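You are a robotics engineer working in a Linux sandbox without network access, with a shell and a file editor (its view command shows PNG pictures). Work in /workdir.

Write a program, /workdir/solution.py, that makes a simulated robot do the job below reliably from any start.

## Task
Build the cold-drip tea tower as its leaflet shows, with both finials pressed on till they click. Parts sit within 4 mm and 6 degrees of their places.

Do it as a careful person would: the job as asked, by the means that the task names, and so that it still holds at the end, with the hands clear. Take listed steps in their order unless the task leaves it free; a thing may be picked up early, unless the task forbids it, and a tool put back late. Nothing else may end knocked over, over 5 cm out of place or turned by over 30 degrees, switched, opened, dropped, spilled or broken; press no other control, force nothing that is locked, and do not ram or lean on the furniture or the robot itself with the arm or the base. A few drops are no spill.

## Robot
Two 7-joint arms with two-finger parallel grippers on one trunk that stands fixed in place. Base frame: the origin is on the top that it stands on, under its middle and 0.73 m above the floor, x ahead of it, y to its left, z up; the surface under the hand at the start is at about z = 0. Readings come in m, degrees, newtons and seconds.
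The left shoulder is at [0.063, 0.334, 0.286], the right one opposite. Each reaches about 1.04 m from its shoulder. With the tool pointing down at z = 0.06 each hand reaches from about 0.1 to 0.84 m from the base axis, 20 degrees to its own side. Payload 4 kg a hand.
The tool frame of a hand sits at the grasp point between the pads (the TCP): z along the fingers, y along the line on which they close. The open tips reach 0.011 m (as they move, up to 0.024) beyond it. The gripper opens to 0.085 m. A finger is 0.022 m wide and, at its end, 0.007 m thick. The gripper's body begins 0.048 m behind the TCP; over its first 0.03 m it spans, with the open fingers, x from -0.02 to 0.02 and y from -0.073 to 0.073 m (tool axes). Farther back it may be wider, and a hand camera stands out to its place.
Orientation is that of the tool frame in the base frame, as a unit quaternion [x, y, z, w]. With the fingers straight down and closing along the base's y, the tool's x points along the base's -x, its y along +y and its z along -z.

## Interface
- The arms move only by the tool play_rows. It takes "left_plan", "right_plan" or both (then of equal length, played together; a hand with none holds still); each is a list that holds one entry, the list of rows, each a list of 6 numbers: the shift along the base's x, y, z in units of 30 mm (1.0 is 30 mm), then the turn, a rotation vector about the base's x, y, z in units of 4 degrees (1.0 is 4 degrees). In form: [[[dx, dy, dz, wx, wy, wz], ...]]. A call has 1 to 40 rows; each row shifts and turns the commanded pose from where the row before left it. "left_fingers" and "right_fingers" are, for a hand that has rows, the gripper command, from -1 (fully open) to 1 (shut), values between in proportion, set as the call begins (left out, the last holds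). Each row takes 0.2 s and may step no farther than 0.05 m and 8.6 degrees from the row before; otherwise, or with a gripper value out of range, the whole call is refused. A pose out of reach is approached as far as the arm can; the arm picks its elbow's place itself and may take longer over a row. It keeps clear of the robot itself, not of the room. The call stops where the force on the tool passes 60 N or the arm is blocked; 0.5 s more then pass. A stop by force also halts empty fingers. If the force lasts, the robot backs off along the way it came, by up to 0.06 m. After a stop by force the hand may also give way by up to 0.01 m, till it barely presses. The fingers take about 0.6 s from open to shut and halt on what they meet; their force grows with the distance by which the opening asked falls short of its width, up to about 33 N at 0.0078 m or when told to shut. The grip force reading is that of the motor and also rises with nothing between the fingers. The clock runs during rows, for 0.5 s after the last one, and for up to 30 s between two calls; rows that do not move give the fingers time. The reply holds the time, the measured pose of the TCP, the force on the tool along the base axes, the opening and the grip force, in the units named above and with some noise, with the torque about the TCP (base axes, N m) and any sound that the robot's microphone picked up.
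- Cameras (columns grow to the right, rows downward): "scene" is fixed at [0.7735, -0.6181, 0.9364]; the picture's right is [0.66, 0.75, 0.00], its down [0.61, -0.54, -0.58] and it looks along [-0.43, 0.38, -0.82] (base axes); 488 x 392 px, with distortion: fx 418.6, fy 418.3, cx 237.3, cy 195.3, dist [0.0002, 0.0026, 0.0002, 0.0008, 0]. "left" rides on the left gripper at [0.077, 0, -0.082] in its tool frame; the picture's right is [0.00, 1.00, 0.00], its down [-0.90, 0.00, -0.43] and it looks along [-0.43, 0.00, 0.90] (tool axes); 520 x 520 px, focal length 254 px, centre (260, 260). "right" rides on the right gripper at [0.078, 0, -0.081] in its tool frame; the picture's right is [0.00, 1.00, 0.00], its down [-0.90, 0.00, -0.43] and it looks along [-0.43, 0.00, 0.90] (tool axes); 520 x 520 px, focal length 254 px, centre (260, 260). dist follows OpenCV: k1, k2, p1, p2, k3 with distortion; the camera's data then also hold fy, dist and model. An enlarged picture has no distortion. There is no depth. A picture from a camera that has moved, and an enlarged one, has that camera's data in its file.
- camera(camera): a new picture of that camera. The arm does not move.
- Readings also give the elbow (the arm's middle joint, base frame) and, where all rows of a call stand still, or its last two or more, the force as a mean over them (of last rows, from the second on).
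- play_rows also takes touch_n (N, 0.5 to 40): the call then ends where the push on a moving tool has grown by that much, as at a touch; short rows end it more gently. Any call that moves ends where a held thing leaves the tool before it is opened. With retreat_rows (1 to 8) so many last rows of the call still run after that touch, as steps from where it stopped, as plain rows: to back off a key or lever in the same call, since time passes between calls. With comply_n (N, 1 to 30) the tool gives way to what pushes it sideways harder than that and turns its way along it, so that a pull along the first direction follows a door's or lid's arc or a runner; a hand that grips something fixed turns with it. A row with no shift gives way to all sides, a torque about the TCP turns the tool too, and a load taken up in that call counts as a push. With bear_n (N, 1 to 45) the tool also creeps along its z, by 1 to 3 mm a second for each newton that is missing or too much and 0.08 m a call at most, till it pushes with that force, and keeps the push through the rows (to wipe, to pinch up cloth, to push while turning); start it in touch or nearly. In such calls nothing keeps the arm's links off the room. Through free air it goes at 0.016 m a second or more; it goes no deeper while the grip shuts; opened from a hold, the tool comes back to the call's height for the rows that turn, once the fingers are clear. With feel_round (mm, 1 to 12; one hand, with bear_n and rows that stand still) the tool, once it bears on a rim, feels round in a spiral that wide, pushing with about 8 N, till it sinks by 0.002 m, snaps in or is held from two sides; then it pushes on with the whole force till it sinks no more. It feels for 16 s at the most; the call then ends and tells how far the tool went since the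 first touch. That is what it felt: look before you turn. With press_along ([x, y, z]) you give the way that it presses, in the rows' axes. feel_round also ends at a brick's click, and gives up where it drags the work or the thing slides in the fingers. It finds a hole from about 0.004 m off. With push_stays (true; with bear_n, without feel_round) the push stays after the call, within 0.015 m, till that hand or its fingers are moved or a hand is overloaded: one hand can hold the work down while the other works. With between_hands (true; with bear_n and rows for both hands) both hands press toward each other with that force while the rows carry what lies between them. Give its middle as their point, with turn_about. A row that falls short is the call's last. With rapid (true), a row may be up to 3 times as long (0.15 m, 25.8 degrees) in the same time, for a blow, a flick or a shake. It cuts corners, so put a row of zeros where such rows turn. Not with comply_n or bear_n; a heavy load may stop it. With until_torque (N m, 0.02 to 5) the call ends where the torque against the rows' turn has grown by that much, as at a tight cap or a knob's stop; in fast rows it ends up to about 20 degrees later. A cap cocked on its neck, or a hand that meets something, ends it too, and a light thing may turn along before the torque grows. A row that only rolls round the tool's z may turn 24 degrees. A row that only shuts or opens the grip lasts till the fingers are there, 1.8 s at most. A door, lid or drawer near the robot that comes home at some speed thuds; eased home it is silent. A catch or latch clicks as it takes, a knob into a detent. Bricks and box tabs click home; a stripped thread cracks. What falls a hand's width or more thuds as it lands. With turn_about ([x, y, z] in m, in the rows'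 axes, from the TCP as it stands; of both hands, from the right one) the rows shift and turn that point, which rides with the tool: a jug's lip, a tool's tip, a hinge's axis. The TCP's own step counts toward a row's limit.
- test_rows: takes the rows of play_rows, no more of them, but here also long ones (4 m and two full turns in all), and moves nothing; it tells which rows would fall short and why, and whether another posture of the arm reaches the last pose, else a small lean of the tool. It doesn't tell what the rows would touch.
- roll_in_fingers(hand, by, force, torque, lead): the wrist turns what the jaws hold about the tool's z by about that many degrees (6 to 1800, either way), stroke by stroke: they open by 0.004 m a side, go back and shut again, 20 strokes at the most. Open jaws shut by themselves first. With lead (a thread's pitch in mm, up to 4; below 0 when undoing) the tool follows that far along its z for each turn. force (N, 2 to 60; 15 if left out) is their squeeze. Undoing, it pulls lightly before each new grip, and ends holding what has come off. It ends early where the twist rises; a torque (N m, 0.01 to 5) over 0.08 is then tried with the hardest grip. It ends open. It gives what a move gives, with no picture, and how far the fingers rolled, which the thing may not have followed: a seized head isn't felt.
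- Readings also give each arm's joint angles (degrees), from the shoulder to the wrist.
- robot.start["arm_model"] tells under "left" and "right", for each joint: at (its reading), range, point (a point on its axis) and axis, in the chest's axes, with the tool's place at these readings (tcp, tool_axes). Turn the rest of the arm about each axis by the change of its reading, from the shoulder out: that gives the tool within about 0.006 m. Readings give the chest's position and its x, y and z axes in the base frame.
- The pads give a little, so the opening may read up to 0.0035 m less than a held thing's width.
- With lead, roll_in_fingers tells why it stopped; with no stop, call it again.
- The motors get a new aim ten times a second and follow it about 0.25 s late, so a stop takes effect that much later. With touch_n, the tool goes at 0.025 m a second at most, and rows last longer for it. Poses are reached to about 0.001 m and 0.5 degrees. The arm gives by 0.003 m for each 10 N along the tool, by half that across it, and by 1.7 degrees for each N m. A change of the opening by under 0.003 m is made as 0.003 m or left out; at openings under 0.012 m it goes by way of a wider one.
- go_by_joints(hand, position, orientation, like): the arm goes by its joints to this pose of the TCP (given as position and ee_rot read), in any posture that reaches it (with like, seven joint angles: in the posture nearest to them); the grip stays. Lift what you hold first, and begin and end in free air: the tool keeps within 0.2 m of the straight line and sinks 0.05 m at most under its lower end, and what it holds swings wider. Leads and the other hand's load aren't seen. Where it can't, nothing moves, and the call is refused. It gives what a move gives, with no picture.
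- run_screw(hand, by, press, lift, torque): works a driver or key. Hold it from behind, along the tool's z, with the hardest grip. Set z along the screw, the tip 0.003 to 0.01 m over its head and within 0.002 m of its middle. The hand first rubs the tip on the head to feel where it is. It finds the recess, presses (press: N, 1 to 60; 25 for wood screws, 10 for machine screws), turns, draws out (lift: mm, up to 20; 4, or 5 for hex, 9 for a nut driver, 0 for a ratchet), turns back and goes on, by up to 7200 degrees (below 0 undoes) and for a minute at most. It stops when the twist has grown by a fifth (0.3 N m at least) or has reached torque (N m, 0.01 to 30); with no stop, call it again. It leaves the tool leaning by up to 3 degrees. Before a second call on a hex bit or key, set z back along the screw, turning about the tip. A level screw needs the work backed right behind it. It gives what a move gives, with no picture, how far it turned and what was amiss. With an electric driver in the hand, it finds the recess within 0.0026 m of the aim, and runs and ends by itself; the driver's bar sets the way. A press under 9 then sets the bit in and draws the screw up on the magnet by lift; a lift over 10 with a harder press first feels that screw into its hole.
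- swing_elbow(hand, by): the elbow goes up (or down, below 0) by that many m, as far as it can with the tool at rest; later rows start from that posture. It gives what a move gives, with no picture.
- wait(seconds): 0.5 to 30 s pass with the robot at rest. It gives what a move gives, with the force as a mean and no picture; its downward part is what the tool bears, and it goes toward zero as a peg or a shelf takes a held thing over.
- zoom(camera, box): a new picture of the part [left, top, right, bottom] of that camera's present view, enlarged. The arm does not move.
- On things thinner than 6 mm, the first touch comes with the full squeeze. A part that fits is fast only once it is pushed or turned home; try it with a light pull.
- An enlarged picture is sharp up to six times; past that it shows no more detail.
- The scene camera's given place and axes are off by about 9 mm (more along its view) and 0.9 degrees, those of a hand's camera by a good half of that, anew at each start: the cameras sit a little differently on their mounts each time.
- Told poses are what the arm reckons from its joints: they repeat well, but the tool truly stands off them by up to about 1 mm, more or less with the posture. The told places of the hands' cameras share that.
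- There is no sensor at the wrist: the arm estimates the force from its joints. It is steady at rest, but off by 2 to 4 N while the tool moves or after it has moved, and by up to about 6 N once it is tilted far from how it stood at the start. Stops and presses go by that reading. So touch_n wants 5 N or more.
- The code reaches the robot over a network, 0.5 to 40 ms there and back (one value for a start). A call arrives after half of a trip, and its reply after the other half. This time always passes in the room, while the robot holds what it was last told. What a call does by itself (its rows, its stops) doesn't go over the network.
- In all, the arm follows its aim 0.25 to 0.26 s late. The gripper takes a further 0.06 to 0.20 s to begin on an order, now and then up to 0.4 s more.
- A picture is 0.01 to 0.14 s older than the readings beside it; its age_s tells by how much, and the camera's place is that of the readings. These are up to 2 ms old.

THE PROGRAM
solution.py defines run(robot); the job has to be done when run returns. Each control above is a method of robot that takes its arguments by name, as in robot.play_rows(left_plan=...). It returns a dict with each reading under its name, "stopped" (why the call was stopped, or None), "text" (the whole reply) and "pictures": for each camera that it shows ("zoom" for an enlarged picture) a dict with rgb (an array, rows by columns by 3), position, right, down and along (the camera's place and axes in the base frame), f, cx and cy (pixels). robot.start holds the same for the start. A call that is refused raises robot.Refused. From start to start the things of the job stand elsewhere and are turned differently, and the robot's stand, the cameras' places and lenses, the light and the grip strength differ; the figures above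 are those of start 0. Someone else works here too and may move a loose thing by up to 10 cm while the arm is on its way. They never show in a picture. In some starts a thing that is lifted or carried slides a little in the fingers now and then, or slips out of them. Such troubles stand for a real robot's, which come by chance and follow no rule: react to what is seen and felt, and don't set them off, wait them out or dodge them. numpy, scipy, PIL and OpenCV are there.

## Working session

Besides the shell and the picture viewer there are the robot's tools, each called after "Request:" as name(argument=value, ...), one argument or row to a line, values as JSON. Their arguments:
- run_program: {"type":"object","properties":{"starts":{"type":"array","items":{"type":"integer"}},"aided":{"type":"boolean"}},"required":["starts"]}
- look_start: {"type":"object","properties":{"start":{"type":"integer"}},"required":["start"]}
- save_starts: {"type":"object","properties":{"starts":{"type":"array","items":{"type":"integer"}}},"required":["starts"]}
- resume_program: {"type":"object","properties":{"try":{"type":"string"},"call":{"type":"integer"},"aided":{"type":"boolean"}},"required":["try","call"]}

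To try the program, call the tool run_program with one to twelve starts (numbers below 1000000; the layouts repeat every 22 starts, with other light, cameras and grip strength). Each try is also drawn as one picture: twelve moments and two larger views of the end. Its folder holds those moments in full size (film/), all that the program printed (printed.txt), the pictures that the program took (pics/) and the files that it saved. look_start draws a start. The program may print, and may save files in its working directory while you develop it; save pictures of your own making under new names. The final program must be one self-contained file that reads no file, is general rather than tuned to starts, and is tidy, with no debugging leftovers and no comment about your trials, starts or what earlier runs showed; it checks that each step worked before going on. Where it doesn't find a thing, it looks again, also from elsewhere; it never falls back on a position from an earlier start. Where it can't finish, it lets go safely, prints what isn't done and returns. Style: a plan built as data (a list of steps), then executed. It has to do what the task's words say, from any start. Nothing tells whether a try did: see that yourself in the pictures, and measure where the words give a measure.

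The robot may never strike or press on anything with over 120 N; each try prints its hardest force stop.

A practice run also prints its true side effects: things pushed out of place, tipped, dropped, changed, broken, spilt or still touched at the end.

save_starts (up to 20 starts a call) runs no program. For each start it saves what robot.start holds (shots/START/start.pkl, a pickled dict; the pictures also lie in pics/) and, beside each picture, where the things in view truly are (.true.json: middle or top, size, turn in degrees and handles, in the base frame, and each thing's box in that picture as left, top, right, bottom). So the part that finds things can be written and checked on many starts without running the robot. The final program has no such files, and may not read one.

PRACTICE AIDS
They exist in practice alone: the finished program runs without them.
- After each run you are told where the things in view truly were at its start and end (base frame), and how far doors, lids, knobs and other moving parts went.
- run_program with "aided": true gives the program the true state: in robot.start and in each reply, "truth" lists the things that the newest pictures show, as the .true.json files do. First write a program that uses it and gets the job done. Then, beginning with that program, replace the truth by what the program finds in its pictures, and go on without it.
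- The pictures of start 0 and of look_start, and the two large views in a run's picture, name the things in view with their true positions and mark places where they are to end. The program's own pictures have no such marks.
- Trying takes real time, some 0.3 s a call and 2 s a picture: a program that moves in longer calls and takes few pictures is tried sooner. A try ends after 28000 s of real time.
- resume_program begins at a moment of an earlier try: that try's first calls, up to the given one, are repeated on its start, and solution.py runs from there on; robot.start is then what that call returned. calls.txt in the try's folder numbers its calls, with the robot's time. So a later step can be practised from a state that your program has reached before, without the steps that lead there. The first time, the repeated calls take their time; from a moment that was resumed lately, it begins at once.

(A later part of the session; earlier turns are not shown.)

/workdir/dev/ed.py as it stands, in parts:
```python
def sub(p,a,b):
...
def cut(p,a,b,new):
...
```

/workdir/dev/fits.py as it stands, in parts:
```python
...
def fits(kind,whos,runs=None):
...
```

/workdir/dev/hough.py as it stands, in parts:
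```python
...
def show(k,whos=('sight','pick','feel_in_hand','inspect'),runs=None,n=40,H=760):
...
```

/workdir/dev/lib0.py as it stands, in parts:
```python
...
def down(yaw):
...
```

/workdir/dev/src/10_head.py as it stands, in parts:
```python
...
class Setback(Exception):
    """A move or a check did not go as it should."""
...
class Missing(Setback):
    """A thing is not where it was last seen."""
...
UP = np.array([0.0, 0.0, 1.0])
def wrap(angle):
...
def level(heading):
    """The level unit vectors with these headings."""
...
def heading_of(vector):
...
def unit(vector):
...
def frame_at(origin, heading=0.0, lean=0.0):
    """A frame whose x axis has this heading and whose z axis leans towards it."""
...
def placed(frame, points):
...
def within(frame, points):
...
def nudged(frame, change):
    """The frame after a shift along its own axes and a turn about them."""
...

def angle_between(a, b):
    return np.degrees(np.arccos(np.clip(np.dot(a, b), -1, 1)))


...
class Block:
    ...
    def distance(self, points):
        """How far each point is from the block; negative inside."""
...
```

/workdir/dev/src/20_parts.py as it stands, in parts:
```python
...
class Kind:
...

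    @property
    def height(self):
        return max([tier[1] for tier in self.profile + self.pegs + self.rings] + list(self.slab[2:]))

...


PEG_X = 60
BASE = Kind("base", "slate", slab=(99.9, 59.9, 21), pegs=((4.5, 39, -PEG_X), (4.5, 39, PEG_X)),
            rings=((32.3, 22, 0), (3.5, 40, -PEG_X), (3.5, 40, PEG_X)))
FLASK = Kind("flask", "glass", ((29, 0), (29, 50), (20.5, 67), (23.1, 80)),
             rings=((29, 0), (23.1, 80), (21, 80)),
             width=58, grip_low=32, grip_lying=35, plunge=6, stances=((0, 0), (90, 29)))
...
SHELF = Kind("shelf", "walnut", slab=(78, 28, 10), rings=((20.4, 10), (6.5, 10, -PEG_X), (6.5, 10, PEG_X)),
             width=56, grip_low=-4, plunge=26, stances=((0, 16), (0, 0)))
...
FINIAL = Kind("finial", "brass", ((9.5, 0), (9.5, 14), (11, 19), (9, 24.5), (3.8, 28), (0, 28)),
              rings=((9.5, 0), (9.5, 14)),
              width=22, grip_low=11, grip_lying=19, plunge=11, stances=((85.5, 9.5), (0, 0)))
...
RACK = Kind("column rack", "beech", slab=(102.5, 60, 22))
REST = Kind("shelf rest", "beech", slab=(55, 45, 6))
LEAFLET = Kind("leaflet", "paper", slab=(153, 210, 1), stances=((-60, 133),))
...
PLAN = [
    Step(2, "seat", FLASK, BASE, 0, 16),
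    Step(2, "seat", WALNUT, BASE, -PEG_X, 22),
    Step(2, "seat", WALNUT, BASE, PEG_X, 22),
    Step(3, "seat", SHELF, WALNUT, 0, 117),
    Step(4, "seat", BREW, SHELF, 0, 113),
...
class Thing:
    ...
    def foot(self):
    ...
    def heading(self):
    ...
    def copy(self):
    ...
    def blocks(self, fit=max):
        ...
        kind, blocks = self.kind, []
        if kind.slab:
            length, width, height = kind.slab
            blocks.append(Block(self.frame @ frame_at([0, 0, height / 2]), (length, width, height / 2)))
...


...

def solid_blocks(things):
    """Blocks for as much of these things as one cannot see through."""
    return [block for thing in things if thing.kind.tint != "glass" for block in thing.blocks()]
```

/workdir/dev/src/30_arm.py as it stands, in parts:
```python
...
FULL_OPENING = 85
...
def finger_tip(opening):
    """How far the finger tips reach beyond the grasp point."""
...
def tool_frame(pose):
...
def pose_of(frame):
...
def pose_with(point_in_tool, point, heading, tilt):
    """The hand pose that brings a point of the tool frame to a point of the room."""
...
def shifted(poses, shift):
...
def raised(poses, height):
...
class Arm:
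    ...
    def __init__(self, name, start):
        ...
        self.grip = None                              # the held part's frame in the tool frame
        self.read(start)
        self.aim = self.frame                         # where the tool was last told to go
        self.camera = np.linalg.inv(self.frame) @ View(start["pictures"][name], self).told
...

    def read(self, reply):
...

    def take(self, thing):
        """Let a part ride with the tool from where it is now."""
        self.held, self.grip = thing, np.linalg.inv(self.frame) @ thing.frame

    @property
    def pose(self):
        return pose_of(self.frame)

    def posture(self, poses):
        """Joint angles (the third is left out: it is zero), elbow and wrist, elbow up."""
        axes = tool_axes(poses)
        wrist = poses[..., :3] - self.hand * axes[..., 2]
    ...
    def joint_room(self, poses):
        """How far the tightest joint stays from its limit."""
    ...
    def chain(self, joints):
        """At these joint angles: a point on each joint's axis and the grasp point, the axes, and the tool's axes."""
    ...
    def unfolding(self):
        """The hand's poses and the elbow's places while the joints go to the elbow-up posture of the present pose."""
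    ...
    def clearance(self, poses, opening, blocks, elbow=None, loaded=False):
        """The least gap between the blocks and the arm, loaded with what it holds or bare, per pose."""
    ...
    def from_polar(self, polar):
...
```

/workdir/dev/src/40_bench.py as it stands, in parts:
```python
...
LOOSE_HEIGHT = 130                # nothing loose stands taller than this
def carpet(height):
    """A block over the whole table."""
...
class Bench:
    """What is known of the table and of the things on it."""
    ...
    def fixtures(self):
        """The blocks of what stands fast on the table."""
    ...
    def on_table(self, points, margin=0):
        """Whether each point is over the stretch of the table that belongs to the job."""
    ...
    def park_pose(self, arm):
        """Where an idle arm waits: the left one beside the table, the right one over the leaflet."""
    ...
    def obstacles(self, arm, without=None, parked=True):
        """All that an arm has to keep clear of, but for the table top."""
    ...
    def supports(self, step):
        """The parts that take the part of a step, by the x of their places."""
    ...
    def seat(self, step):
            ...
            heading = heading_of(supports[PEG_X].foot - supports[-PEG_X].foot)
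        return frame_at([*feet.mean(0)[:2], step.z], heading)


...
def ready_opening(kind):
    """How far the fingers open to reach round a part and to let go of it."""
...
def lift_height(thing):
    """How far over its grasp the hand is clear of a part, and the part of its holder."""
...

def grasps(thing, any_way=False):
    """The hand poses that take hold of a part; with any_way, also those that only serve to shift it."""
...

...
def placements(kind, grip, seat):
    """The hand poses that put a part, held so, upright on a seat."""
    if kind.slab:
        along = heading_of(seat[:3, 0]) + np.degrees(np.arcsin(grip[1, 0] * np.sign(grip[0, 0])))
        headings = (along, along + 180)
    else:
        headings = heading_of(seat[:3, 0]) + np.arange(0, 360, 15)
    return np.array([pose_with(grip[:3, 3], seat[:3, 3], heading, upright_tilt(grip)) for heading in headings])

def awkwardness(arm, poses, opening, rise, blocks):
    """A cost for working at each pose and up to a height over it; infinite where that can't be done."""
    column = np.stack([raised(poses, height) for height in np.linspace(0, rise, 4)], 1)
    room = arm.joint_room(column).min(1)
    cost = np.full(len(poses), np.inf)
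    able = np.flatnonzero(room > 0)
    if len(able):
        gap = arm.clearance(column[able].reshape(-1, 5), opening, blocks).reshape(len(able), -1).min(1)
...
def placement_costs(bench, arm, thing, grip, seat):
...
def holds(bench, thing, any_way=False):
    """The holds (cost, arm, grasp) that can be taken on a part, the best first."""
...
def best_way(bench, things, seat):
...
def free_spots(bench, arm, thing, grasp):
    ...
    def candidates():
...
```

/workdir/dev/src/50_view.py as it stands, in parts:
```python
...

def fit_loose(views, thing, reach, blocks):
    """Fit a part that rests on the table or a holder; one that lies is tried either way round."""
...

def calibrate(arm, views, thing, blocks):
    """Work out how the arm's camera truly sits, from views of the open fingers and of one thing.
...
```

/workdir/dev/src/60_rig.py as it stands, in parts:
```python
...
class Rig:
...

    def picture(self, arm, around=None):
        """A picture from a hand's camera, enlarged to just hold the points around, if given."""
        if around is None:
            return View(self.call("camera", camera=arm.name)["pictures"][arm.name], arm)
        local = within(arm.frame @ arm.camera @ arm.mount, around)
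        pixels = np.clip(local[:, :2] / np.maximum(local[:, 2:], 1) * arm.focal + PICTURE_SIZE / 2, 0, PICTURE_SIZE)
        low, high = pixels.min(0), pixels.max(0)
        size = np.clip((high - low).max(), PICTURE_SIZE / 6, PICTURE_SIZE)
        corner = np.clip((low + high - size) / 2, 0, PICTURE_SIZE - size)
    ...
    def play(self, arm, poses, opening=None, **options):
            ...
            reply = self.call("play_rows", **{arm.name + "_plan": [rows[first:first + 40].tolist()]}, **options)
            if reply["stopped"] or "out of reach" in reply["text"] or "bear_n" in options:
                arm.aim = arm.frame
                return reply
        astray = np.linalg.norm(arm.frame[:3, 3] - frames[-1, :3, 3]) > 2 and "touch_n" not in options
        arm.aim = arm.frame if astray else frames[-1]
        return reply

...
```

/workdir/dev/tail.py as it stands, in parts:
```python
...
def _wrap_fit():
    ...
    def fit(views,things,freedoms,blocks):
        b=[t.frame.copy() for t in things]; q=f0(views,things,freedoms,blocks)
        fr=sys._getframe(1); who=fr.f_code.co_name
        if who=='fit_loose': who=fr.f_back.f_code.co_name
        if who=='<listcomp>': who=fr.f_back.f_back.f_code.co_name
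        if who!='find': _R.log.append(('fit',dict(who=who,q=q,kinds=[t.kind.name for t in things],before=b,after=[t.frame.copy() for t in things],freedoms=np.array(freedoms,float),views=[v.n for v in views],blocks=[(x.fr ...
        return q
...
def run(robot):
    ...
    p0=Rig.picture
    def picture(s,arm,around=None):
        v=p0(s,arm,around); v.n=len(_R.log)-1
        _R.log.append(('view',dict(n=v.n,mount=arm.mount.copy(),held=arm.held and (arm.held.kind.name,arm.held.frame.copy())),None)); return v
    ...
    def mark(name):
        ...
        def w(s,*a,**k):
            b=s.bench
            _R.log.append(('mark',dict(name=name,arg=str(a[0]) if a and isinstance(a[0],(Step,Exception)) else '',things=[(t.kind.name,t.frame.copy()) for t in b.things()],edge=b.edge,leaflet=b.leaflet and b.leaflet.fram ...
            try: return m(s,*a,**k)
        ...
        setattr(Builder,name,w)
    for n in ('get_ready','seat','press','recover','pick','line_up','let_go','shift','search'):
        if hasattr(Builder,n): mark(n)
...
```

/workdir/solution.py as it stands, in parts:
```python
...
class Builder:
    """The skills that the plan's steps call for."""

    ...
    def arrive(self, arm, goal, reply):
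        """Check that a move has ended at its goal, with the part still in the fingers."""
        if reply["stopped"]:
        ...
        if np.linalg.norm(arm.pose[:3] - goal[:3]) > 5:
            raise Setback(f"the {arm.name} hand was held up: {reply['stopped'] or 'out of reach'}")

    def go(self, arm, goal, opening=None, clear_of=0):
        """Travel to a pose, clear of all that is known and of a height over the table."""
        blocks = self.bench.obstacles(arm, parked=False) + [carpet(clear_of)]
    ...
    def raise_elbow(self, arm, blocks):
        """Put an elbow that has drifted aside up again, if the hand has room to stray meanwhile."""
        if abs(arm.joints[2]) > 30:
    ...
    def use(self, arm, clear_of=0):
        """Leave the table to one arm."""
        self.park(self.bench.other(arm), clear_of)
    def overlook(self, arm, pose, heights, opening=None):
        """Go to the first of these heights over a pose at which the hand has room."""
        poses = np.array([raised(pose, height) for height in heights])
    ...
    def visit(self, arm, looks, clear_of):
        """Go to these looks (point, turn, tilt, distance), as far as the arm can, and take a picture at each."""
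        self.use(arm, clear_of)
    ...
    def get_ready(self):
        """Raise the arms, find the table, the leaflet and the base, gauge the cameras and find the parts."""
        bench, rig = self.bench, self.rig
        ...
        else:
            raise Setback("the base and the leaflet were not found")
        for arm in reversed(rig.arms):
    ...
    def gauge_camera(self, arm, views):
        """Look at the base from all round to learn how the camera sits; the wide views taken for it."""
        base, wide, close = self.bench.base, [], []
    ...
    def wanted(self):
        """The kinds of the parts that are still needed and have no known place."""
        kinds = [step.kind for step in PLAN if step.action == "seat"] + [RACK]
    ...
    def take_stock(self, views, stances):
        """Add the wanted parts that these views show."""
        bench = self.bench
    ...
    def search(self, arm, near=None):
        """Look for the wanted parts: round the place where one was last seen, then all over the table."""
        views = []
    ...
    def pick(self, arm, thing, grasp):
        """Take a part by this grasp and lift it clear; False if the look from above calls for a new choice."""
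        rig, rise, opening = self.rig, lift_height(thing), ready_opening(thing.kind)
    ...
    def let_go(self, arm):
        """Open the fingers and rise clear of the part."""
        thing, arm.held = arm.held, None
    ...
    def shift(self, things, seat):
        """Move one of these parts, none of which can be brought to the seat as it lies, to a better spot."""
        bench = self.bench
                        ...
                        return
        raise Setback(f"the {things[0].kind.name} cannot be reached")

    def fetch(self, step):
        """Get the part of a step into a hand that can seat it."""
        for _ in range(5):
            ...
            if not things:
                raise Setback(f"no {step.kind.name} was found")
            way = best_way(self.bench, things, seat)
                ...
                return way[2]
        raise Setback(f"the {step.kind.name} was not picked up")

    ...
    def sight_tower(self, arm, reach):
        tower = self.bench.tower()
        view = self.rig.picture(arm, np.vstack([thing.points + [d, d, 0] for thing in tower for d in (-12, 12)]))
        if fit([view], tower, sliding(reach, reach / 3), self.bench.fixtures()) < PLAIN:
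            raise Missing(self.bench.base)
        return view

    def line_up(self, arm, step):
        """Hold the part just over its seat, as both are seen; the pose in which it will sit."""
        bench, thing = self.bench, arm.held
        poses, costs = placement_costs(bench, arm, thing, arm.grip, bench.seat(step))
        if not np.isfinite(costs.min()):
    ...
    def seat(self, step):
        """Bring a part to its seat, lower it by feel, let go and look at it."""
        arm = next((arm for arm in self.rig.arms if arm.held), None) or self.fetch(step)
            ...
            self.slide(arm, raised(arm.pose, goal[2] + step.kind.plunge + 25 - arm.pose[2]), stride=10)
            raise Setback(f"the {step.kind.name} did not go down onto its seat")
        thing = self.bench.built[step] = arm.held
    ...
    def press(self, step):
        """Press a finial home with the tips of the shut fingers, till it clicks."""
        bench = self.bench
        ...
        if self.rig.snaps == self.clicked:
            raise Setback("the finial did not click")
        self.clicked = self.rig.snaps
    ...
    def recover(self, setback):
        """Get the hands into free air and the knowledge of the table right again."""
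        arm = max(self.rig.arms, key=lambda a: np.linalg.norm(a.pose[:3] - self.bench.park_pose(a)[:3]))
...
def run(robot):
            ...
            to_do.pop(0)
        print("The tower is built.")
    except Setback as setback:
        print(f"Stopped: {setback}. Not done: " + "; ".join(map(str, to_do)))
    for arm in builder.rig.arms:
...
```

View /workdir/dev/a.png

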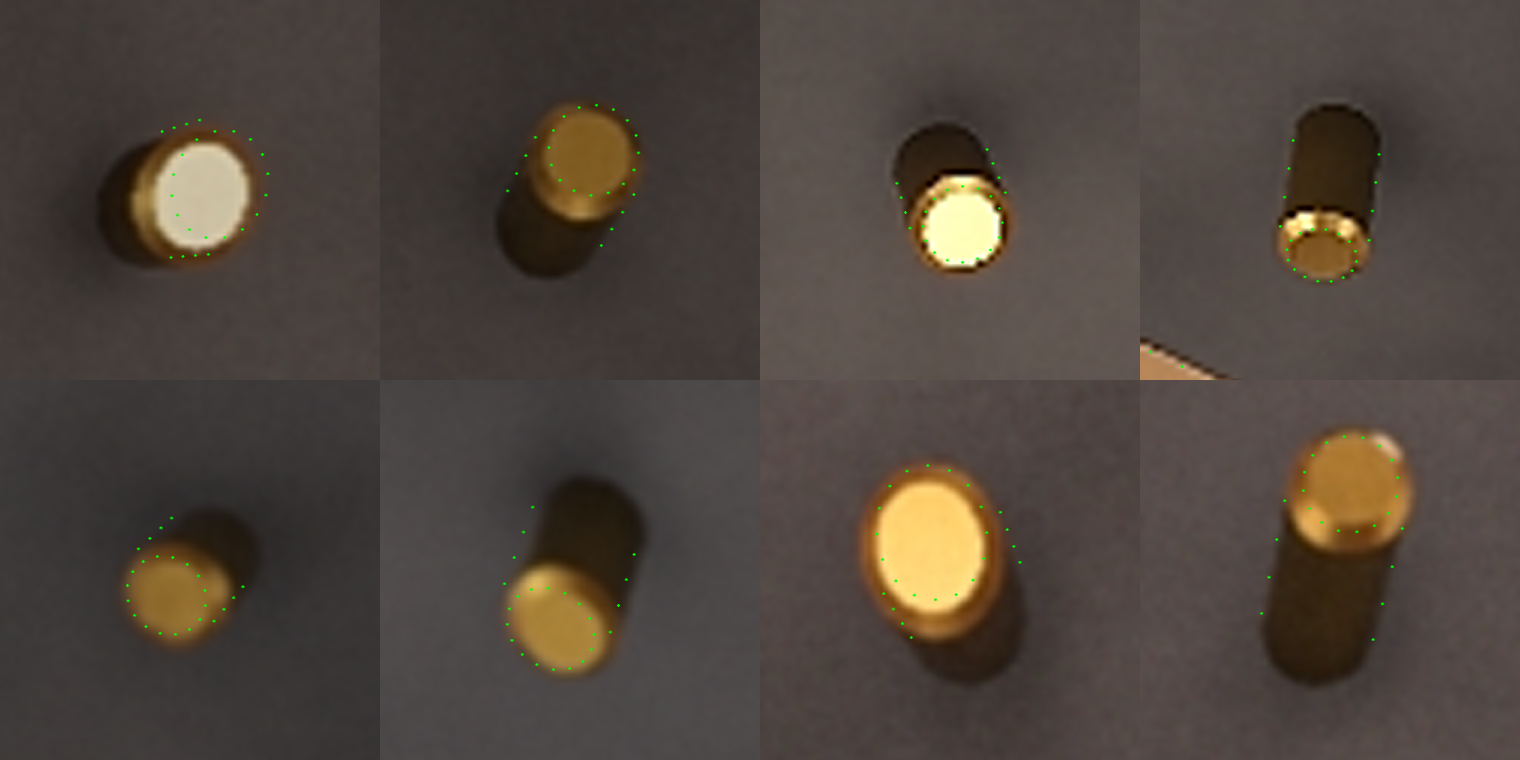

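```bash
cd /workdir/dev; python - <<'EOF'
from ed import *
sub('20_parts.py','pegs=((4.5, 39, -PEG_X), (4.5, 39, PEG_X))','pegs=((4.2, 39, -PEG_X), (4.2, 39, PEG_X))')
sub('20_parts.py','''(25 // 25)''','') if 0 else None
sub('20_parts.py','''


def solid_blocks''','''

def solid_blocks''')
sub('20_parts.py','rings=((29, 0), (23.1, 80), (21, 80)),','rings=((29, 0), (27, 3), (23.1, 80), (21, 80)),')
sub('10_head.py','''def angle_between''','''def blended(a, b, share):
    """The frame that lies this share of the way from a to b."""
    step = np.linalg.inv(a) @ b
    return nudged(a, share * np.append(step[:3, 3], Rotation.from_matrix(step[:3, :3]).as_rotvec(degrees=True)))


def angle_between''')
# arm
p='30_arm.py'
sub(p,'''        self.read(start)
''','''        self.source = None                            # the tool's frame when it gripped that part
        self.barred = []                              # poses to which no path was found
        self.read(start)
''')
cut(p,'    def take(self, thing):','    @property\n    def pose','''    def take(self, thing):
        """Let a part ride with the tool, midway between the pads; they also square up all but a finial."""
        grip = np.linalg.inv(self.frame) @ thing.frame
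        if thing.kind is not FINIAL:
            y, z = np.array([0, np.copysign(1, grip[1, 1]), 0]), unit(grip[:3, 2] * [1, 0, 1])
            grip[:3, :3] = np.column_stack([np.cross(y, z), y, z])
        grip[1, 3] = -grip[1, 2] * thing.kind.grip_lying
        self.held, self.grip, self.source = thing, grip, self.frame
        thing.frame = self.frame @ grip

''')
# bench
p='40_bench.py'
sub(p,"return frame_at([*feet.mean(0)[:2], step.z], heading)","return frame_at([*feet.mean(0)[:2], self.base.foot[2] + step.z], heading)")
sub(p,'''    room = arm.joint_room(column).min(1)
''','''    room = arm.joint_room(column).min(1)
    for barred in arm.barred:
        room[(np.abs(np.column_stack([(poses - barred)[:, :2], wrap(poses - barred)[:, 3:]])) < (25, 25, 20, 8)).all(1)] = 0
''')
sub(p,"heading_of(seat[:3, 0]) + np.degrees(np.arcsin(grip[1, 0] * np.sign(grip[0, 0])))\n        headings = (along, along + 180)\n    else:\n        headings = heading_of(seat[:3, 0]) + np.arange(0, 360, 15)\n","XX")
sub(p,"    if kind.slab:\n        along = XX","    headings = heading_of(seat[:3, 0]) + np.arange(0, 360, 180 if kind.slab else 15)\n")
# views
p='50_view.py'
cut(p,'def fit_loose(','def calibrate(','''def fit_best(views, thing, tries, blocks):
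    """Fit a thing from several starts (frame, freedoms, handicap) and keep the best; how well that fits."""
    results = []
    for thing.frame, freedoms, handicap in tries:
        quality = fit(views, [thing], freedoms, blocks)
        results.append((quality - handicap, quality, thing.frame))
    _, quality, thing.frame = max(results, key=lambda result: result[0])
    return quality


def fit_loose(views, thing, reach, blocks):
    """Fit a part that rests on the table or a holder; with a wide reach, one that lies is tried other ways round."""
    if thing.upright:
        return fit(views, [thing], sliding(reach, reach * 0.7 * bool(thing.kind.slab)), blocks)
    turns = [0] if reach < 8 else range(0, 360, 45 if thing.kind is FINIAL else 180)
    freedoms = sliding(reach, min(70 * reach / thing.kind.height, 23))
    return fit_best(views, thing, [(moved(thing.frame, thing.middle, np.array([0, 0, 0, 0, 0, turn])), freedoms, 0)
                                   for turn in turns], blocks)


def fit_held(view, arm):
    """Fit the part in the fingers: it is as it was gripped, unless a slip explains the view plainly better."""
    thing, (x, y, z) = arm.held, arm.frame[:3, :3].T
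    still = [[*0.5 * y, 0, 0, 0]]
    down_then = arm.frame[:3, :3] @ -arm.source[2, :3]
    tries = [(still, 0), (still + [[0, 0, 14, 0, 0, 0]], 0.03), (still + [[*10 * down_then, 0, 0, 0]], 0.04),
             ([[*6 * x, 0, 0, 0], [*6 * z, 0, 0, 0], [0, 0, 0, *8 * y], *still], 0.09)]
    quality = fit_best([view], thing, [(thing.frame, *each) for each in tries], [])
    arm.grip = np.linalg.inv(arm.frame) @ thing.frame
    return quality


def shown_share(view, thing, blocks):
    """The share of a thing's outline that the view shows."""
    points = visible_outline(thing, view.eye, blocks + view.fingers + view.load)[0]
    return view.shows(view.project(points), 3).sum() / max(len(visible_outline(thing, view.eye, [])[0]), 1)


''')
# rig
p='60_rig.py'
sub(p,'''    def picture(self, arm, around=None):
        """A picture from a hand's camera, enlarged to just hold the points around, if given."""''','''    def picture(self, arm, around=None, margin=0):
        """A picture from a hand's camera, enlarged to hold the points around, if given, with a margin."""''')
sub(p,'''        local = within(arm.frame @ arm.camera @ arm.mount, around)
        pixels = np.clip(local[:, :2] / np.maximum(local[:, 2:], 1) * arm.focal + PICTURE_SIZE / 2, 0, PICTURE_SIZE)
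''','''        local = within(arm.frame @ arm.camera @ arm.mount, around)
        local = np.vstack([local + [shift, shift, 0] for shift in (-margin, margin)])
        pixels = np.clip(local[:, :2] / np.maximum(local[:, 2:], 1) * arm.focal + PICTURE_SIZE / 2, 0, PICTURE_SIZE)
''')
sub(p,''' or "bear_n" in options:''',':')
sub(p,'''        astray = np.linalg.norm(arm.frame[:3, 3] - frames[-1, :3, 3]) > 2 and "touch_n" not in options
        arm.aim = arm.frame if astray else frames[-1]
''','''        astray = np.linalg.norm(arm.frame[:3, 3] - frames[-1, :3, 3]) > 2
        arm.aim = blended(frames[-1], arm.frame, 0 if "touch_n" in options else 1 if astray else 0.5)
''')
EOF
cat > src/70_job.py <<'EOF'


# ---------------------------------------------------------------- doing the job

TOUCH = 8                     # newtons that count as a touch
PLAIN = 0.35                  # the least quality of a fit that counts as seeing a thing
ATTEMPTS = 10                 # how often a step may be begun
# Where each hand looks to take in the table: along and across its front edge.
LOOKOUTS = {"left": ((560, -130), (300, -130), (60, -200), (90, -480)),
            "right": ((130, -480), (320, -480), (330, -200), (620, -250), (560, -500))}
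# From where a hand looks at one spot: turn, tilt and distance.
ROUND_VIEWS = ((-100, 0, 250), (-40, -25, 270), (0, 0, 370), (40, 25, 270), (100, 0, 250))
# Where a part is offered to its seat, one after the other: along and across the hand's heading.
OFFERS = ((0, 0), (0, 0), (2, 0), (-2, 0), (0, 1.5), (0, -1.5))


class Builder:
    """The skills that the plan's steps call for."""

    def __init__(self, robot):
        self.rig = Rig(robot)
        self.bench = Bench(self.rig.arms)
        self.pressed = []

    # -------- moving

    def check_hold(self, arm):
        if arm.held and arm.opening < arm.held.kind.width - 6:
            thing, arm.held = arm.held, None
            raise Missing(thing)

    def arrive(self, arm, goal, reply):
        """Check that a move has ended at its goal, with the part still in the fingers."""
        if reply["stopped"]:
            self.rig.call("wait", seconds=1)
        self.check_hold(arm)
        if np.linalg.norm(arm.pose[:3] - goal[:3]) > 5:
            raise Setback(f"the {arm.name} hand was held up: {reply['stopped'] or 'out of reach'}")

    def go(self, arm, goal, opening=None, clear_of=0):
        """Travel to a pose, clear of all that is known and of a height over the table."""
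        blocks = self.bench.obstacles(arm, parked=False) + [carpet(clear_of)]
        self.raise_elbow(arm, blocks)
        try:
            poses = route(arm, goal, max(arm.opening, opening or 0), blocks)
        except NoPath:
            arm.barred.append(goal)
            raise
        self.arrive(arm, goal, self.rig.play(arm, poses, opening))
        self.raise_elbow(arm, blocks)

    def raise_elbow(self, arm, blocks):
        """Put an elbow that has drifted aside up again, if the hand has room to stray meanwhile."""
        if abs(arm.joints[2]) > 30:
            poses, elbows = arm.unfolding()
            stray = np.linalg.norm(poses[:, :3] - poses[0, :3], axis=1).max()
            if arm.clearance(poses, arm.opening, blocks, elbows, True).min() > min(20 + stray, 55):
                goal = arm.pose
                self.arrive(arm, goal, self.rig.unfold(arm, goal))

    def slide(self, arm, goal, **options):
        self.arrive(arm, goal, self.rig.line(arm, goal, **options))

    def rise(self, arm, height):
        self.slide(arm, raised(pose_of(arm.aim), height), stride=10)

    def lower(self, arm, goal, force=TOUCH):
        """Go down towards a pose till the hand, or what it holds, bears on something."""
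        self.rig.line(arm, goal, stride=3, touch_n=force)
        self.check_hold(arm)

    def park(self, arm, clear_of=0):
        pose = self.bench.park_pose(arm)
        if np.linalg.norm(arm.pose[:3] - pose[:3]) > 10:
            self.go(arm, pose, clear_of=clear_of)

    def use(self, arm, clear_of=0):
        """Leave the table to one arm."""
        self.park(self.bench.other(arm), clear_of)

    def overlook(self, arm, pose, heights, opening=None):
        """Go to the first of these heights over a pose at which the hand has room."""
        poses = np.array([raised(pose, height) for height in heights])
        costs = awkwardness(arm, poses, opening or arm.opening, 0, self.bench.obstacles(arm))
        self.go(arm, poses[np.argmax(costs < 5) if costs.min() < 5 else -1], opening)

    # -------- finding

    def visit(self, arm, looks, clear_of):
        """Go to these looks (point, turn, tilt, distance), as far as the arm can, and take a picture at each."""
        self.use(arm, clear_of)
        for look in looks:
            with contextlib.suppress(NoPath):
                self.go(arm, vantage(self.bench, arm, *look, clear_of), None if arm.held else FULL_OPENING, clear_of)
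                yield self.rig.picture(arm)

    def scan_table(self, turn, clear_of):
        return [view for arm in self.rig.arms for view in self.visit(
            arm, [(placed(self.bench.edge, [*spot, 0]), turn, 0, 450) for spot in LOOKOUTS[arm.name]], clear_of)]

    def get_ready(self):
        """Raise the arms, find the table, the leaflet and the base, gauge the cameras and find the parts."""
        bench, rig = self.bench, self.rig
        for arm in rig.arms:
            if arm.pose[2] < 340:
                self.slide(arm, raised(arm.pose, 340 - arm.pose[2]))
        for arm in rig.arms:
            rig.unfold(arm, bench.park_pose(arm))
        left, right = rig.arms
        self.go(left, left.from_polar([400, -20, 420, 0, 0]))
        views = [rig.picture(left), rig.picture(right)]
        bench.edge = Survey(views, bench.fixtures()).table_edge()
        for turn in (0, 50, -50):
            views += self.scan_table(turn, 280)
            survey = Survey(views, bench.fixtures())
            bench.edge = survey.table_edge()
            found = [survey.candidates(kind, kind.stances[0], bench.on_table(GRID), 1) for kind in (LEAFLET, BASE)]
            if all(best and best[0][0] > 0.25 for best in found):
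                bench.leaflet, bench.base = (best[0][1] for best in found)
                break
        else:
            raise Setback("the base and the leaflet were not found")
        for arm in reversed(rig.arms):
            views += self.gauge_camera(arm)
        self.take_stock(views, slice(1))
        self.search(left)
        bench.holders += [Thing(REST, frame_at(shelf.foot * [1, 1, 0], shelf.heading))
                          for shelf in bench.loose if shelf.kind is SHELF]

    def gauge_camera(self, arm):
        """Look at the base from all round to learn how the camera sits; the wide views taken for it."""
        base = self.bench.base
        for _ in range(3):
            wide, close, arm.mount = [], [], np.eye(4)
            for view in self.visit(arm, [(base.foot, *wish) for wish in ROUND_VIEWS], LOOSE_HEIGHT):
                wide.append(view)
                close.append(self.rig.picture(arm, base.points, 25))
            if len(wide) > 1 and calibrate(arm, wide + close, base, self.bench.fixtures()) > PLAIN:
                return wide
            self.find_tower(arm)
        raise Setback(f"the {arm.name} camera could not be gauged")

    def find_tower(self, arm):
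        """Find the base anew near its last place, and with it all that stands on it."""
        bench, base = self.bench, self.bench.base
        top = max(LOOSE_HEIGHT, *(thing.points[:, 2].max() for thing in bench.tower()))
        views = list(self.visit(arm, [(base.foot, turn, 0, top + 260) for turn in (-70, 0, 70)], top))
        near = np.linalg.norm(GRID - base.foot, axis=2) < 160
        for _, found in Survey(views, bench.fixtures()).candidates(BASE, BASE.stances[0], near, 2):
            turn = wrap(2 * (found.heading - base.heading)) / 2
            change = frame_at(found.foot, base.heading + turn) @ np.linalg.inv(base.frame)
            tower = [Thing(thing.kind, change @ thing.frame) for thing in bench.tower()]
            if fit(views, tower, sliding(14, 6), bench.fixtures()) > PLAIN:
                for thing, seen in zip(bench.tower(), tower):
                    thing.frame = seen.frame
                return

    def wanted(self):
        """The kinds of the parts that are still needed and have no known place."""
        kinds = [step.kind for step in PLAN if step.action == "seat"] + [RACK]
        for thing in self.bench.things() + [arm.held for arm in self.rig.arms if arm.held]:
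            if thing.kind in kinds:
                kinds.remove(thing.kind)
        return kinds

    def take_stock(self, views, stances):
        """Add the wanted parts that these views show."""
        bench = self.bench
        blocks = bench.fixtures() + [block for thing in bench.tower() for block in thing.blocks()]
        survey = Survey(views, blocks)
        allowed = bench.on_table(GRID) & np.all([block.distance(GRID + UP * 10) > 4 for block in blocks], axis=0)
        for thing in survey.find(self.wanted(), allowed, bench.things(), stances):
            (bench.holders if thing.kind is RACK else bench.loose).append(thing)

    def search(self, arm, near=None):
        """Look for the wanted parts: round the place where one was last seen, then all over the table."""
        views = []
        if near is not None:
            views += self.visit(arm, [(near * [1, 1, 0], turn, 0, 360) for turn in (-70, 0, 70)], LOOSE_HEIGHT)
            self.take_stock(views, slice(None))
        for turn in (50, -50):
            if set(self.wanted()) - {RACK}:
                views += self.scan_table(turn, LOOSE_HEIGHT)
                self.take_stock(views, slice(None))

    def screens(self, thing):
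        """The blocks that may hide a thing from a camera."""
        return self.bench.fixtures() + solid_blocks(other for other in self.bench.things() if other is not thing)

    def sight(self, arm, thing, reach, earlier=()):
        """Look closely at a loose part and put its place right; the view that was taken."""
        before, view = thing.frame, self.rig.picture(arm, thing.points, reach + 4)
        if fit_loose([*earlier, view], thing, reach, self.screens(thing)) < PLAIN:
            thing.frame = before
            raise Missing(thing)
        return view

    def check_neighbours(self, arm, thing):
        """Make sure that the tall parts round one are still where the hand's way takes them to be."""
        near = [other for other in self.bench.loose if other is not thing and other.kind.height > 40
                and np.linalg.norm(other.foot - thing.foot) < 220]
        view = near and self.rig.picture(arm)
        for other in near:
            blocks = self.screens(other)
            if shown_share(view, other, blocks) > 0.6 and fit([view], [other.copy()], sliding(6), blocks) < 0.45:
                self.sight(arm, other, 9)

    # -------- picking

    def pick(self, arm, thing, grasp):
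        """Take a part by this grasp and lift it clear; False if the look from above calls for a new choice."""
        rig, rise, opening = self.rig, lift_height(thing), ready_opening(thing.kind)
        hold, expected = np.linalg.inv(thing.frame) @ tool_frame(grasp), thing.points
        self.use(arm)
        self.overlook(arm, grasp, np.linspace(max(rise, 160 - grasp[2]), rise, 4), opening)
        self.sight(arm, thing, 9)
        if np.linalg.norm(thing.points - expected, axis=1).max() > 5:
            return False
        self.check_neighbours(arm, thing)
        self.slide(arm, raised(pose_of(thing.frame @ hold), rise), stride=5, touch_n=TOUCH)
        view = self.sight(arm, thing, 4)
        self.slide(arm, raised(pose_of(thing.frame @ hold), rise))
        self.slide(arm, pose_of(thing.frame @ hold), stride=5, touch_n=TOUCH)
        self.sight(arm, thing, 1.5, [view])
        self.slide(arm, pose_of(thing.frame @ hold))
        rig.fingers(arm, 0)
        if abs(arm.opening - thing.kind.width) > 4.5:
            rig.fingers(arm, opening)
            raise Missing(thing)
        self.bench.loose.remove(thing)
        arm.take(thing)
        self.rise(arm, rise)
        return True

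    def let_go(self, arm):
        """Open the fingers and rise clear of the part."""
        thing, arm.held = arm.held, None
        self.rig.fingers(arm, ready_opening(thing.kind))
        self.rise(arm, lift_height(thing) - 10)

    def put_down(self, arm, pose):
        """Lower the held part at a pose till it rests, and leave it there."""
        thing = arm.held
        self.go(arm, raised(pose, lift_height(Thing(thing.kind, tool_frame(pose) @ arm.grip))))
        self.lower(arm, raised(pose, -2))
        thing.frame = resting(thing)
        self.bench.loose.append(thing)
        self.let_go(arm)

    def shift(self, things, seat):
        """Move one of these parts, none of which can be brought to the seat as it lies, to a better spot."""
        bench = self.bench
        for thing in things:
            for _, arm, grasp in holds(bench, thing, any_way=True)[:6]:
                start = thing.frame
                for pose in itertools.islice(free_spots(bench, arm, thing, grasp), 20):
                    thing.frame = tool_frame(pose) @ np.linalg.inv(tool_frame(grasp)) @ start
                    way = best_way(bench, [thing], seat)
                    thing.frame = start
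                    if way and way[0] < 6:
                        if self.pick(arm, thing, grasp):
                            self.put_down(arm, pose)
                        return
        raise Setback(f"the {things[0].kind.name} cannot be reached")

    def fetch(self, step):
        """Get the part of a step into a hand that can seat it."""
        for _ in range(6):
            things, seat = [thing for thing in self.bench.loose if thing.kind is step.kind], self.bench.seat(step)
            if not things:
                raise Setback(f"no {step.kind.name} was found")
            way = best_way(self.bench, things, seat)
            if way is None:
                self.shift(things, seat)
            elif self.pick(way[2], way[1], way[3]):
                return way[2]
        raise Setback(f"the {step.kind.name} was not picked up")

    # -------- seating

    def sight_tower(self, arm, reach, earlier=()):
        """Look at the tower and put its place right; this view and the earlier ones."""
        tower = self.bench.tower()
        views = [*earlier, self.rig.picture(arm, np.vstack([thing.points for thing in tower]), reach + 4)]
        before = [thing.frame for thing in tower]
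        freedoms = sliding(reach, reach / 3) + [[0, 0, 1, 0, 0, 0]] * bool(earlier)
        if fit(views, tower, freedoms, self.bench.fixtures()) < PLAIN:
            for thing, thing.frame in zip(tower, before):
                pass
            raise Missing(self.bench.base)
        return views

    def line_up(self, arm, step):
        """See the seat from both sides, then hold the part just over it; the pose in which the part will sit."""
        bench, thing = self.bench, arm.held
        poses, costs = placement_costs(bench, arm, thing, arm.grip, bench.seat(step))
        if not np.isfinite(costs.min()):
            arm.barred.append(pose_of(arm.source))
            self.put_down(arm, pose_of(arm.source))
            raise Setback(f"the {thing.kind.name} cannot be seated as it was held")
        choice, low, views = costs.argmin(), thing.kind.plunge + 25, []
        high = max(max(part.points[:, 2].max() for part in bench.tower()) + 25 - step.z, low + 25)
        aside = level(poses[choice, 3] + 90) * (80 if thing.kind.slab else 35)
        aside *= np.sign(aside @ (arm.pose - poses[choice])[:3])
        for shift, height in ((aside, high), (-aside, low + 15)):
            with contextlib.suppress(NoPath):
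                self.overlook(arm, shifted(poses[choice], shift), np.linspace(height, low + 10, 4))
                views = self.sight_tower(arm, 3 if views else 8, views)
        self.go(arm, raised(placements(thing.kind, arm.grip, bench.seat(step))[choice], low))
        views = self.sight_tower(arm, 2 if views else 8, views)
        views.append(self.rig.picture(arm, np.vstack([thing.points, thing.points - UP * (low + 10)]), 4))
        fit_held(views[-1], arm)
        for support in bench.supports(step).values():
            fit(views, [support], sliding(1.5, 0.5 * bool(support.kind.slab)), self.screens(support))
        return placements(thing.kind, arm.grip, bench.seat(step))[choice]

    def offer(self, arm, step, along, across):
        """Lower the held part onto its seat, so far off the seen place; whether it went all the way down."""
        goal = self.line_up(arm, step)
        goal = shifted(goal, along * level(goal[3]) + across * level(goal[3] + 90))
        lowest = self.bench.seat(step)[2, 3] + min(step.kind.plunge / 2, 4)
        self.slide(arm, raised(goal, step.kind.plunge + 10))
        for force in (TOUCH, 14):
            self.lower(arm, raised(goal, -force * 0.6), force)
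            if arm.held.foot[2] > lowest:
                fit_held(self.rig.picture(arm, arm.held.points, 12), arm)
            if arm.held.foot[2] <= lowest:
                return True
        self.rise(arm, lowest + step.kind.plunge + 25 - arm.held.foot[2])
        return False

    def seat(self, step):
        """Bring a part to its seat, lower it by feel, let go and look at it."""
        if step not in self.bench.built:
            arm = next((arm for arm in self.rig.arms if arm.held), None) or self.fetch(step)
            if not any(self.offer(arm, step, *offset) for offset in OFFERS):
                self.put_down(arm, pose_of(arm.source))
                raise Setback(f"the {step.kind.name} did not go down onto its seat")
            self.bench.built[step] = Thing(step.kind, self.bench.seat(step))
            self.let_go(arm)
        self.inspect(self.busy_arm(), step)

    def inspect(self, arm, step):
        """Make sure that a part sits in its place, with looks from elsewhere if the first one leaves a doubt."""
        bench, thing = self.bench, self.bench.built[step]
        looks = self.visit(arm, [(thing.middle, turn, 0, 220) for turn in (-60, 60)], LOOSE_HEIGHT)
        for view in itertools.chain([None], looks):
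            if view:
                self.sight_tower(arm, 6)
            expected, close = thing.frame, self.rig.picture(arm, thing.points, 10)
            quality = fit([close], [thing], sliding(5, bool(thing.kind.slab)), self.screens(thing))
            if quality > PLAIN and np.linalg.norm(thing.foot - expected[:3, 3]) < 3:
                return
            thing.frame = expected
        del bench.built[step]
        raise Missing(thing)

    def press(self, step):
        """Press a finial home with the tips of the shut fingers, till it clicks."""
        bench, rig = self.bench, self.rig
        seated = next(done for done in bench.built if done.kind is FINIAL and done.x == step.x)
        finial = bench.built[seated]

        def on_top(heading):
            return pose_with([0, 0, finger_tip(0)], finial.foot + UP * FINIAL.height, heading, 0)

        poses = np.array([on_top(heading) for heading in range(0, 360, 15)])
        costs = np.array([awkwardness(arm, poses, 0, 30, bench.obstacles(arm, finial))
                          + 2 * (arm is not self.busy_arm()) for arm in rig.arms])
        which, choice = np.unravel_index(costs.argmin(), costs.shape)
        arm = rig.arms[which]
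        self.use(arm)
        self.go(arm, raised(poses[choice], 30), 0)
        self.sight_tower(arm, 4)
        self.inspect(arm, seated)
        pose = on_top(poses[choice, 3])
        self.go(arm, raised(pose, 30), 0)
        for force in (18, 26, 34):
            if rig.snaps == len(self.pressed):
                self.slide(arm, raised(pose, 6))
                rig.line(arm, raised(pose, -force), stride=1.2, touch_n=force)
        self.slide(arm, raised(pose, 30))
        if rig.snaps == len(self.pressed):
            raise Setback("the finial did not click")
        self.pressed.append(step)
        rig.snaps = len(self.pressed)
        finial.frame = frame_at(UP * (step.z - seated.z)) @ finial.frame

    # -------- the whole

    def busy_arm(self):
        """The arm that is farther from where it waits."""
        return max(self.rig.arms, key=lambda arm: np.linalg.norm(arm.pose[:3] - self.bench.park_pose(arm)[:3]))

    def recover(self, setback):
        """Get the hands into free air and the knowledge of the table right again."""
        bench, arm, near = self.bench, self.busy_arm(), None
        if arm.pose[2] < LOOSE_HEIGHT + 30:
            self.rig.line(arm, raised(arm.pose, 60), stride=5, touch_n=15)
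        if isinstance(setback, NoPath):
            self.park(arm)
        elif isinstance(setback, Missing) and setback.thing is bench.base:
            self.find_tower(arm)
        elif isinstance(setback, Missing):
            near = setback.thing.middle
            bench.loose = [thing for thing in bench.loose if thing is not setback.thing]
        if not arm.held:
            self.search(arm, near)

    def carry_out(self, plan):
        """Do the steps in their order, going back to one whose part has come off; those that are not done."""
        done, begun, setback = set(), dict.fromkeys(plan, 0), None
        while to_do := [step for step in plan if step not in done or step.action == "seat"
                        and step not in self.bench.built]:
            step = to_do[0]
            begun[step] += 1
            if begun[step] > ATTEMPTS:
                break
            try:
                if setback:
                    self.recover(setback)
                getattr(self, step.action)(step)
                done.add(step)
                setback = None
                for arm in self.rig.arms:
                    arm.barred.clear()
            except Setback as trouble:
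                print(f"{step}: {trouble}")
                setback = trouble
        return to_do

    def stand_back(self):
        """Put back whatever is still held and take both hands away."""
        for arm in sorted(self.rig.arms, key=lambda arm: arm is not self.busy_arm()):
            for _ in range(2):
                with contextlib.suppress(Setback):
                    if arm.held:
                        self.put_down(arm, pose_of(arm.source))
                    self.park(arm)


def run(robot):
    builder, to_do = Builder(robot), PLAN
    try:
        builder.get_ready()
        to_do = builder.carry_out(PLAN)
    except Setback as setback:
        print(f"Could not begin: {setback}")
    builder.stand_back()
    print("Not done: " + "; ".join(map(str, to_do)) if to_do else "The tower is built.")
EOF
python - <<'EOF'
from ed import *
sub('70_job.py','''        tower = self.bench.tower()
        views = [*earlier, self.rig.picture(arm, np.vstack([thing.points for thing in tower]), reach + 4)]
        before = [thing.frame for thing in tower]
        freedoms = sliding(reach, reach / 3) + [[0, 0, 1, 0, 0, 0]] * bool(earlier)
        if fit(views, tower, freedoms, self.bench.fixtures()) < PLAIN:
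            for thing, thing.frame in zip(tower, before):
                pass
            raise Missing(self.bench.base)
        return views
''','''        points = np.vstack([thing.points for thing in self.bench.tower()])
        views = [*earlier, self.rig.picture(arm, points, reach + 4)]
        if not self.fit_tower(views, np.eye(4), sliding(reach, reach / 3) + [[0, 0, 1, 0, 0, 0]] * bool(earlier)):
            raise Missing(self.bench.base)
        return views
''')
sub('70_job.py','''            change = frame_at(found.foot, base.heading + turn) @ np.linalg.inv(base.frame)
            tower = [Thing(thing.kind, change @ thing.frame) for thing in bench.tower()]
            if fit(views, tower, sliding(14, 6), bench.fixtures()) > PLAIN:
                for thing, seen in zip(bench.tower(), tower):
                    thing.frame = seen.frame
                return
''','''            change = frame_at(found.foot, base.heading + turn) @ np.linalg.inv(base.frame)
            if self.fit_tower(views, change, sliding(14, 6)):
                return

    def fit_tower(self, views, change, freedoms):
        """Fit the tower, moved by a change, to these views; whether they plainly show it, and it is left there."""
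        tower = [Thing(thing.kind, change @ thing.frame) for thing in self.bench.tower()]
        if fit(views, tower, freedoms, self.bench.fixtures()) < PLAIN:
            return False
        for thing, seen in zip(self.bench.tower(), tower):
            thing.frame = seen.frame
        return True
''')
sub('40_bench.py','''def grasps(thing''','''def resting(thing):
    """The frame in which a part that is let go comes to rest: the nearest of its stances."""
    lean, z = min(thing.kind.stances, key=lambda stance: abs(stance[0] - angle_between(thing.axis, UP))
                  + abs(stance[1] - thing.foot[2]))
    return frame_at([*thing.foot[:2], z], heading_of(thing.axis) if lean else thing.heading, lean)


def grasps(thing''')
s=open('tail.py').read()
s=s.replace("""        fr=sys._getframe(1); who=fr.f_code.co_name
        if who=='fit_loose': who=fr.f_back.f_code.co_name
        if who=='<listcomp>': who=fr.f_back.f_back.f_code.co_name
""","""        fr=sys._getframe(1)
        while fr.f_code.co_name in('fit_loose','fit_best','fit_tower','<listcomp>'): fr=fr.f_back
        who=fr.f_code.co_name
""").replace("def picture(s,arm,around=None):\n        v=p0(s,arm,around)","def picture(s,arm,around=None,margin=0):\n        v=p0(s,arm,around,margin)")
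s=s.replace("for n in ('get_ready','seat','press','recover','pick','line_up','let_go','shift','search'):","for n in ('get_ready','seat','press','recover','pick','line_up','let_go','shift','search','put_down','find_tower','stand_back','lower'):")
s=s.replace("edge=b.edge,","nbuilt=len(b.built),held=[(x.name,x.held.kind.name,x.held.frame.copy()) for x in b.arms if x.held],edge=b.edge,")
open('tail.py','w').write(s)
EOF
grep -n "mount" src/50_view.py | head; ./mk.sh; python -m pyflakes ../solution.py 2>/dev/null | head
```

```text
20:        return self.told @ self.arm.mount
265:        arm.mount = nudged(arm.mount, np.append(shift, [0, 0, 0]) @ spread)
269:        arm.mount = nudged(arm.mount, change[:6] @ spread)
1769 solution.py
```

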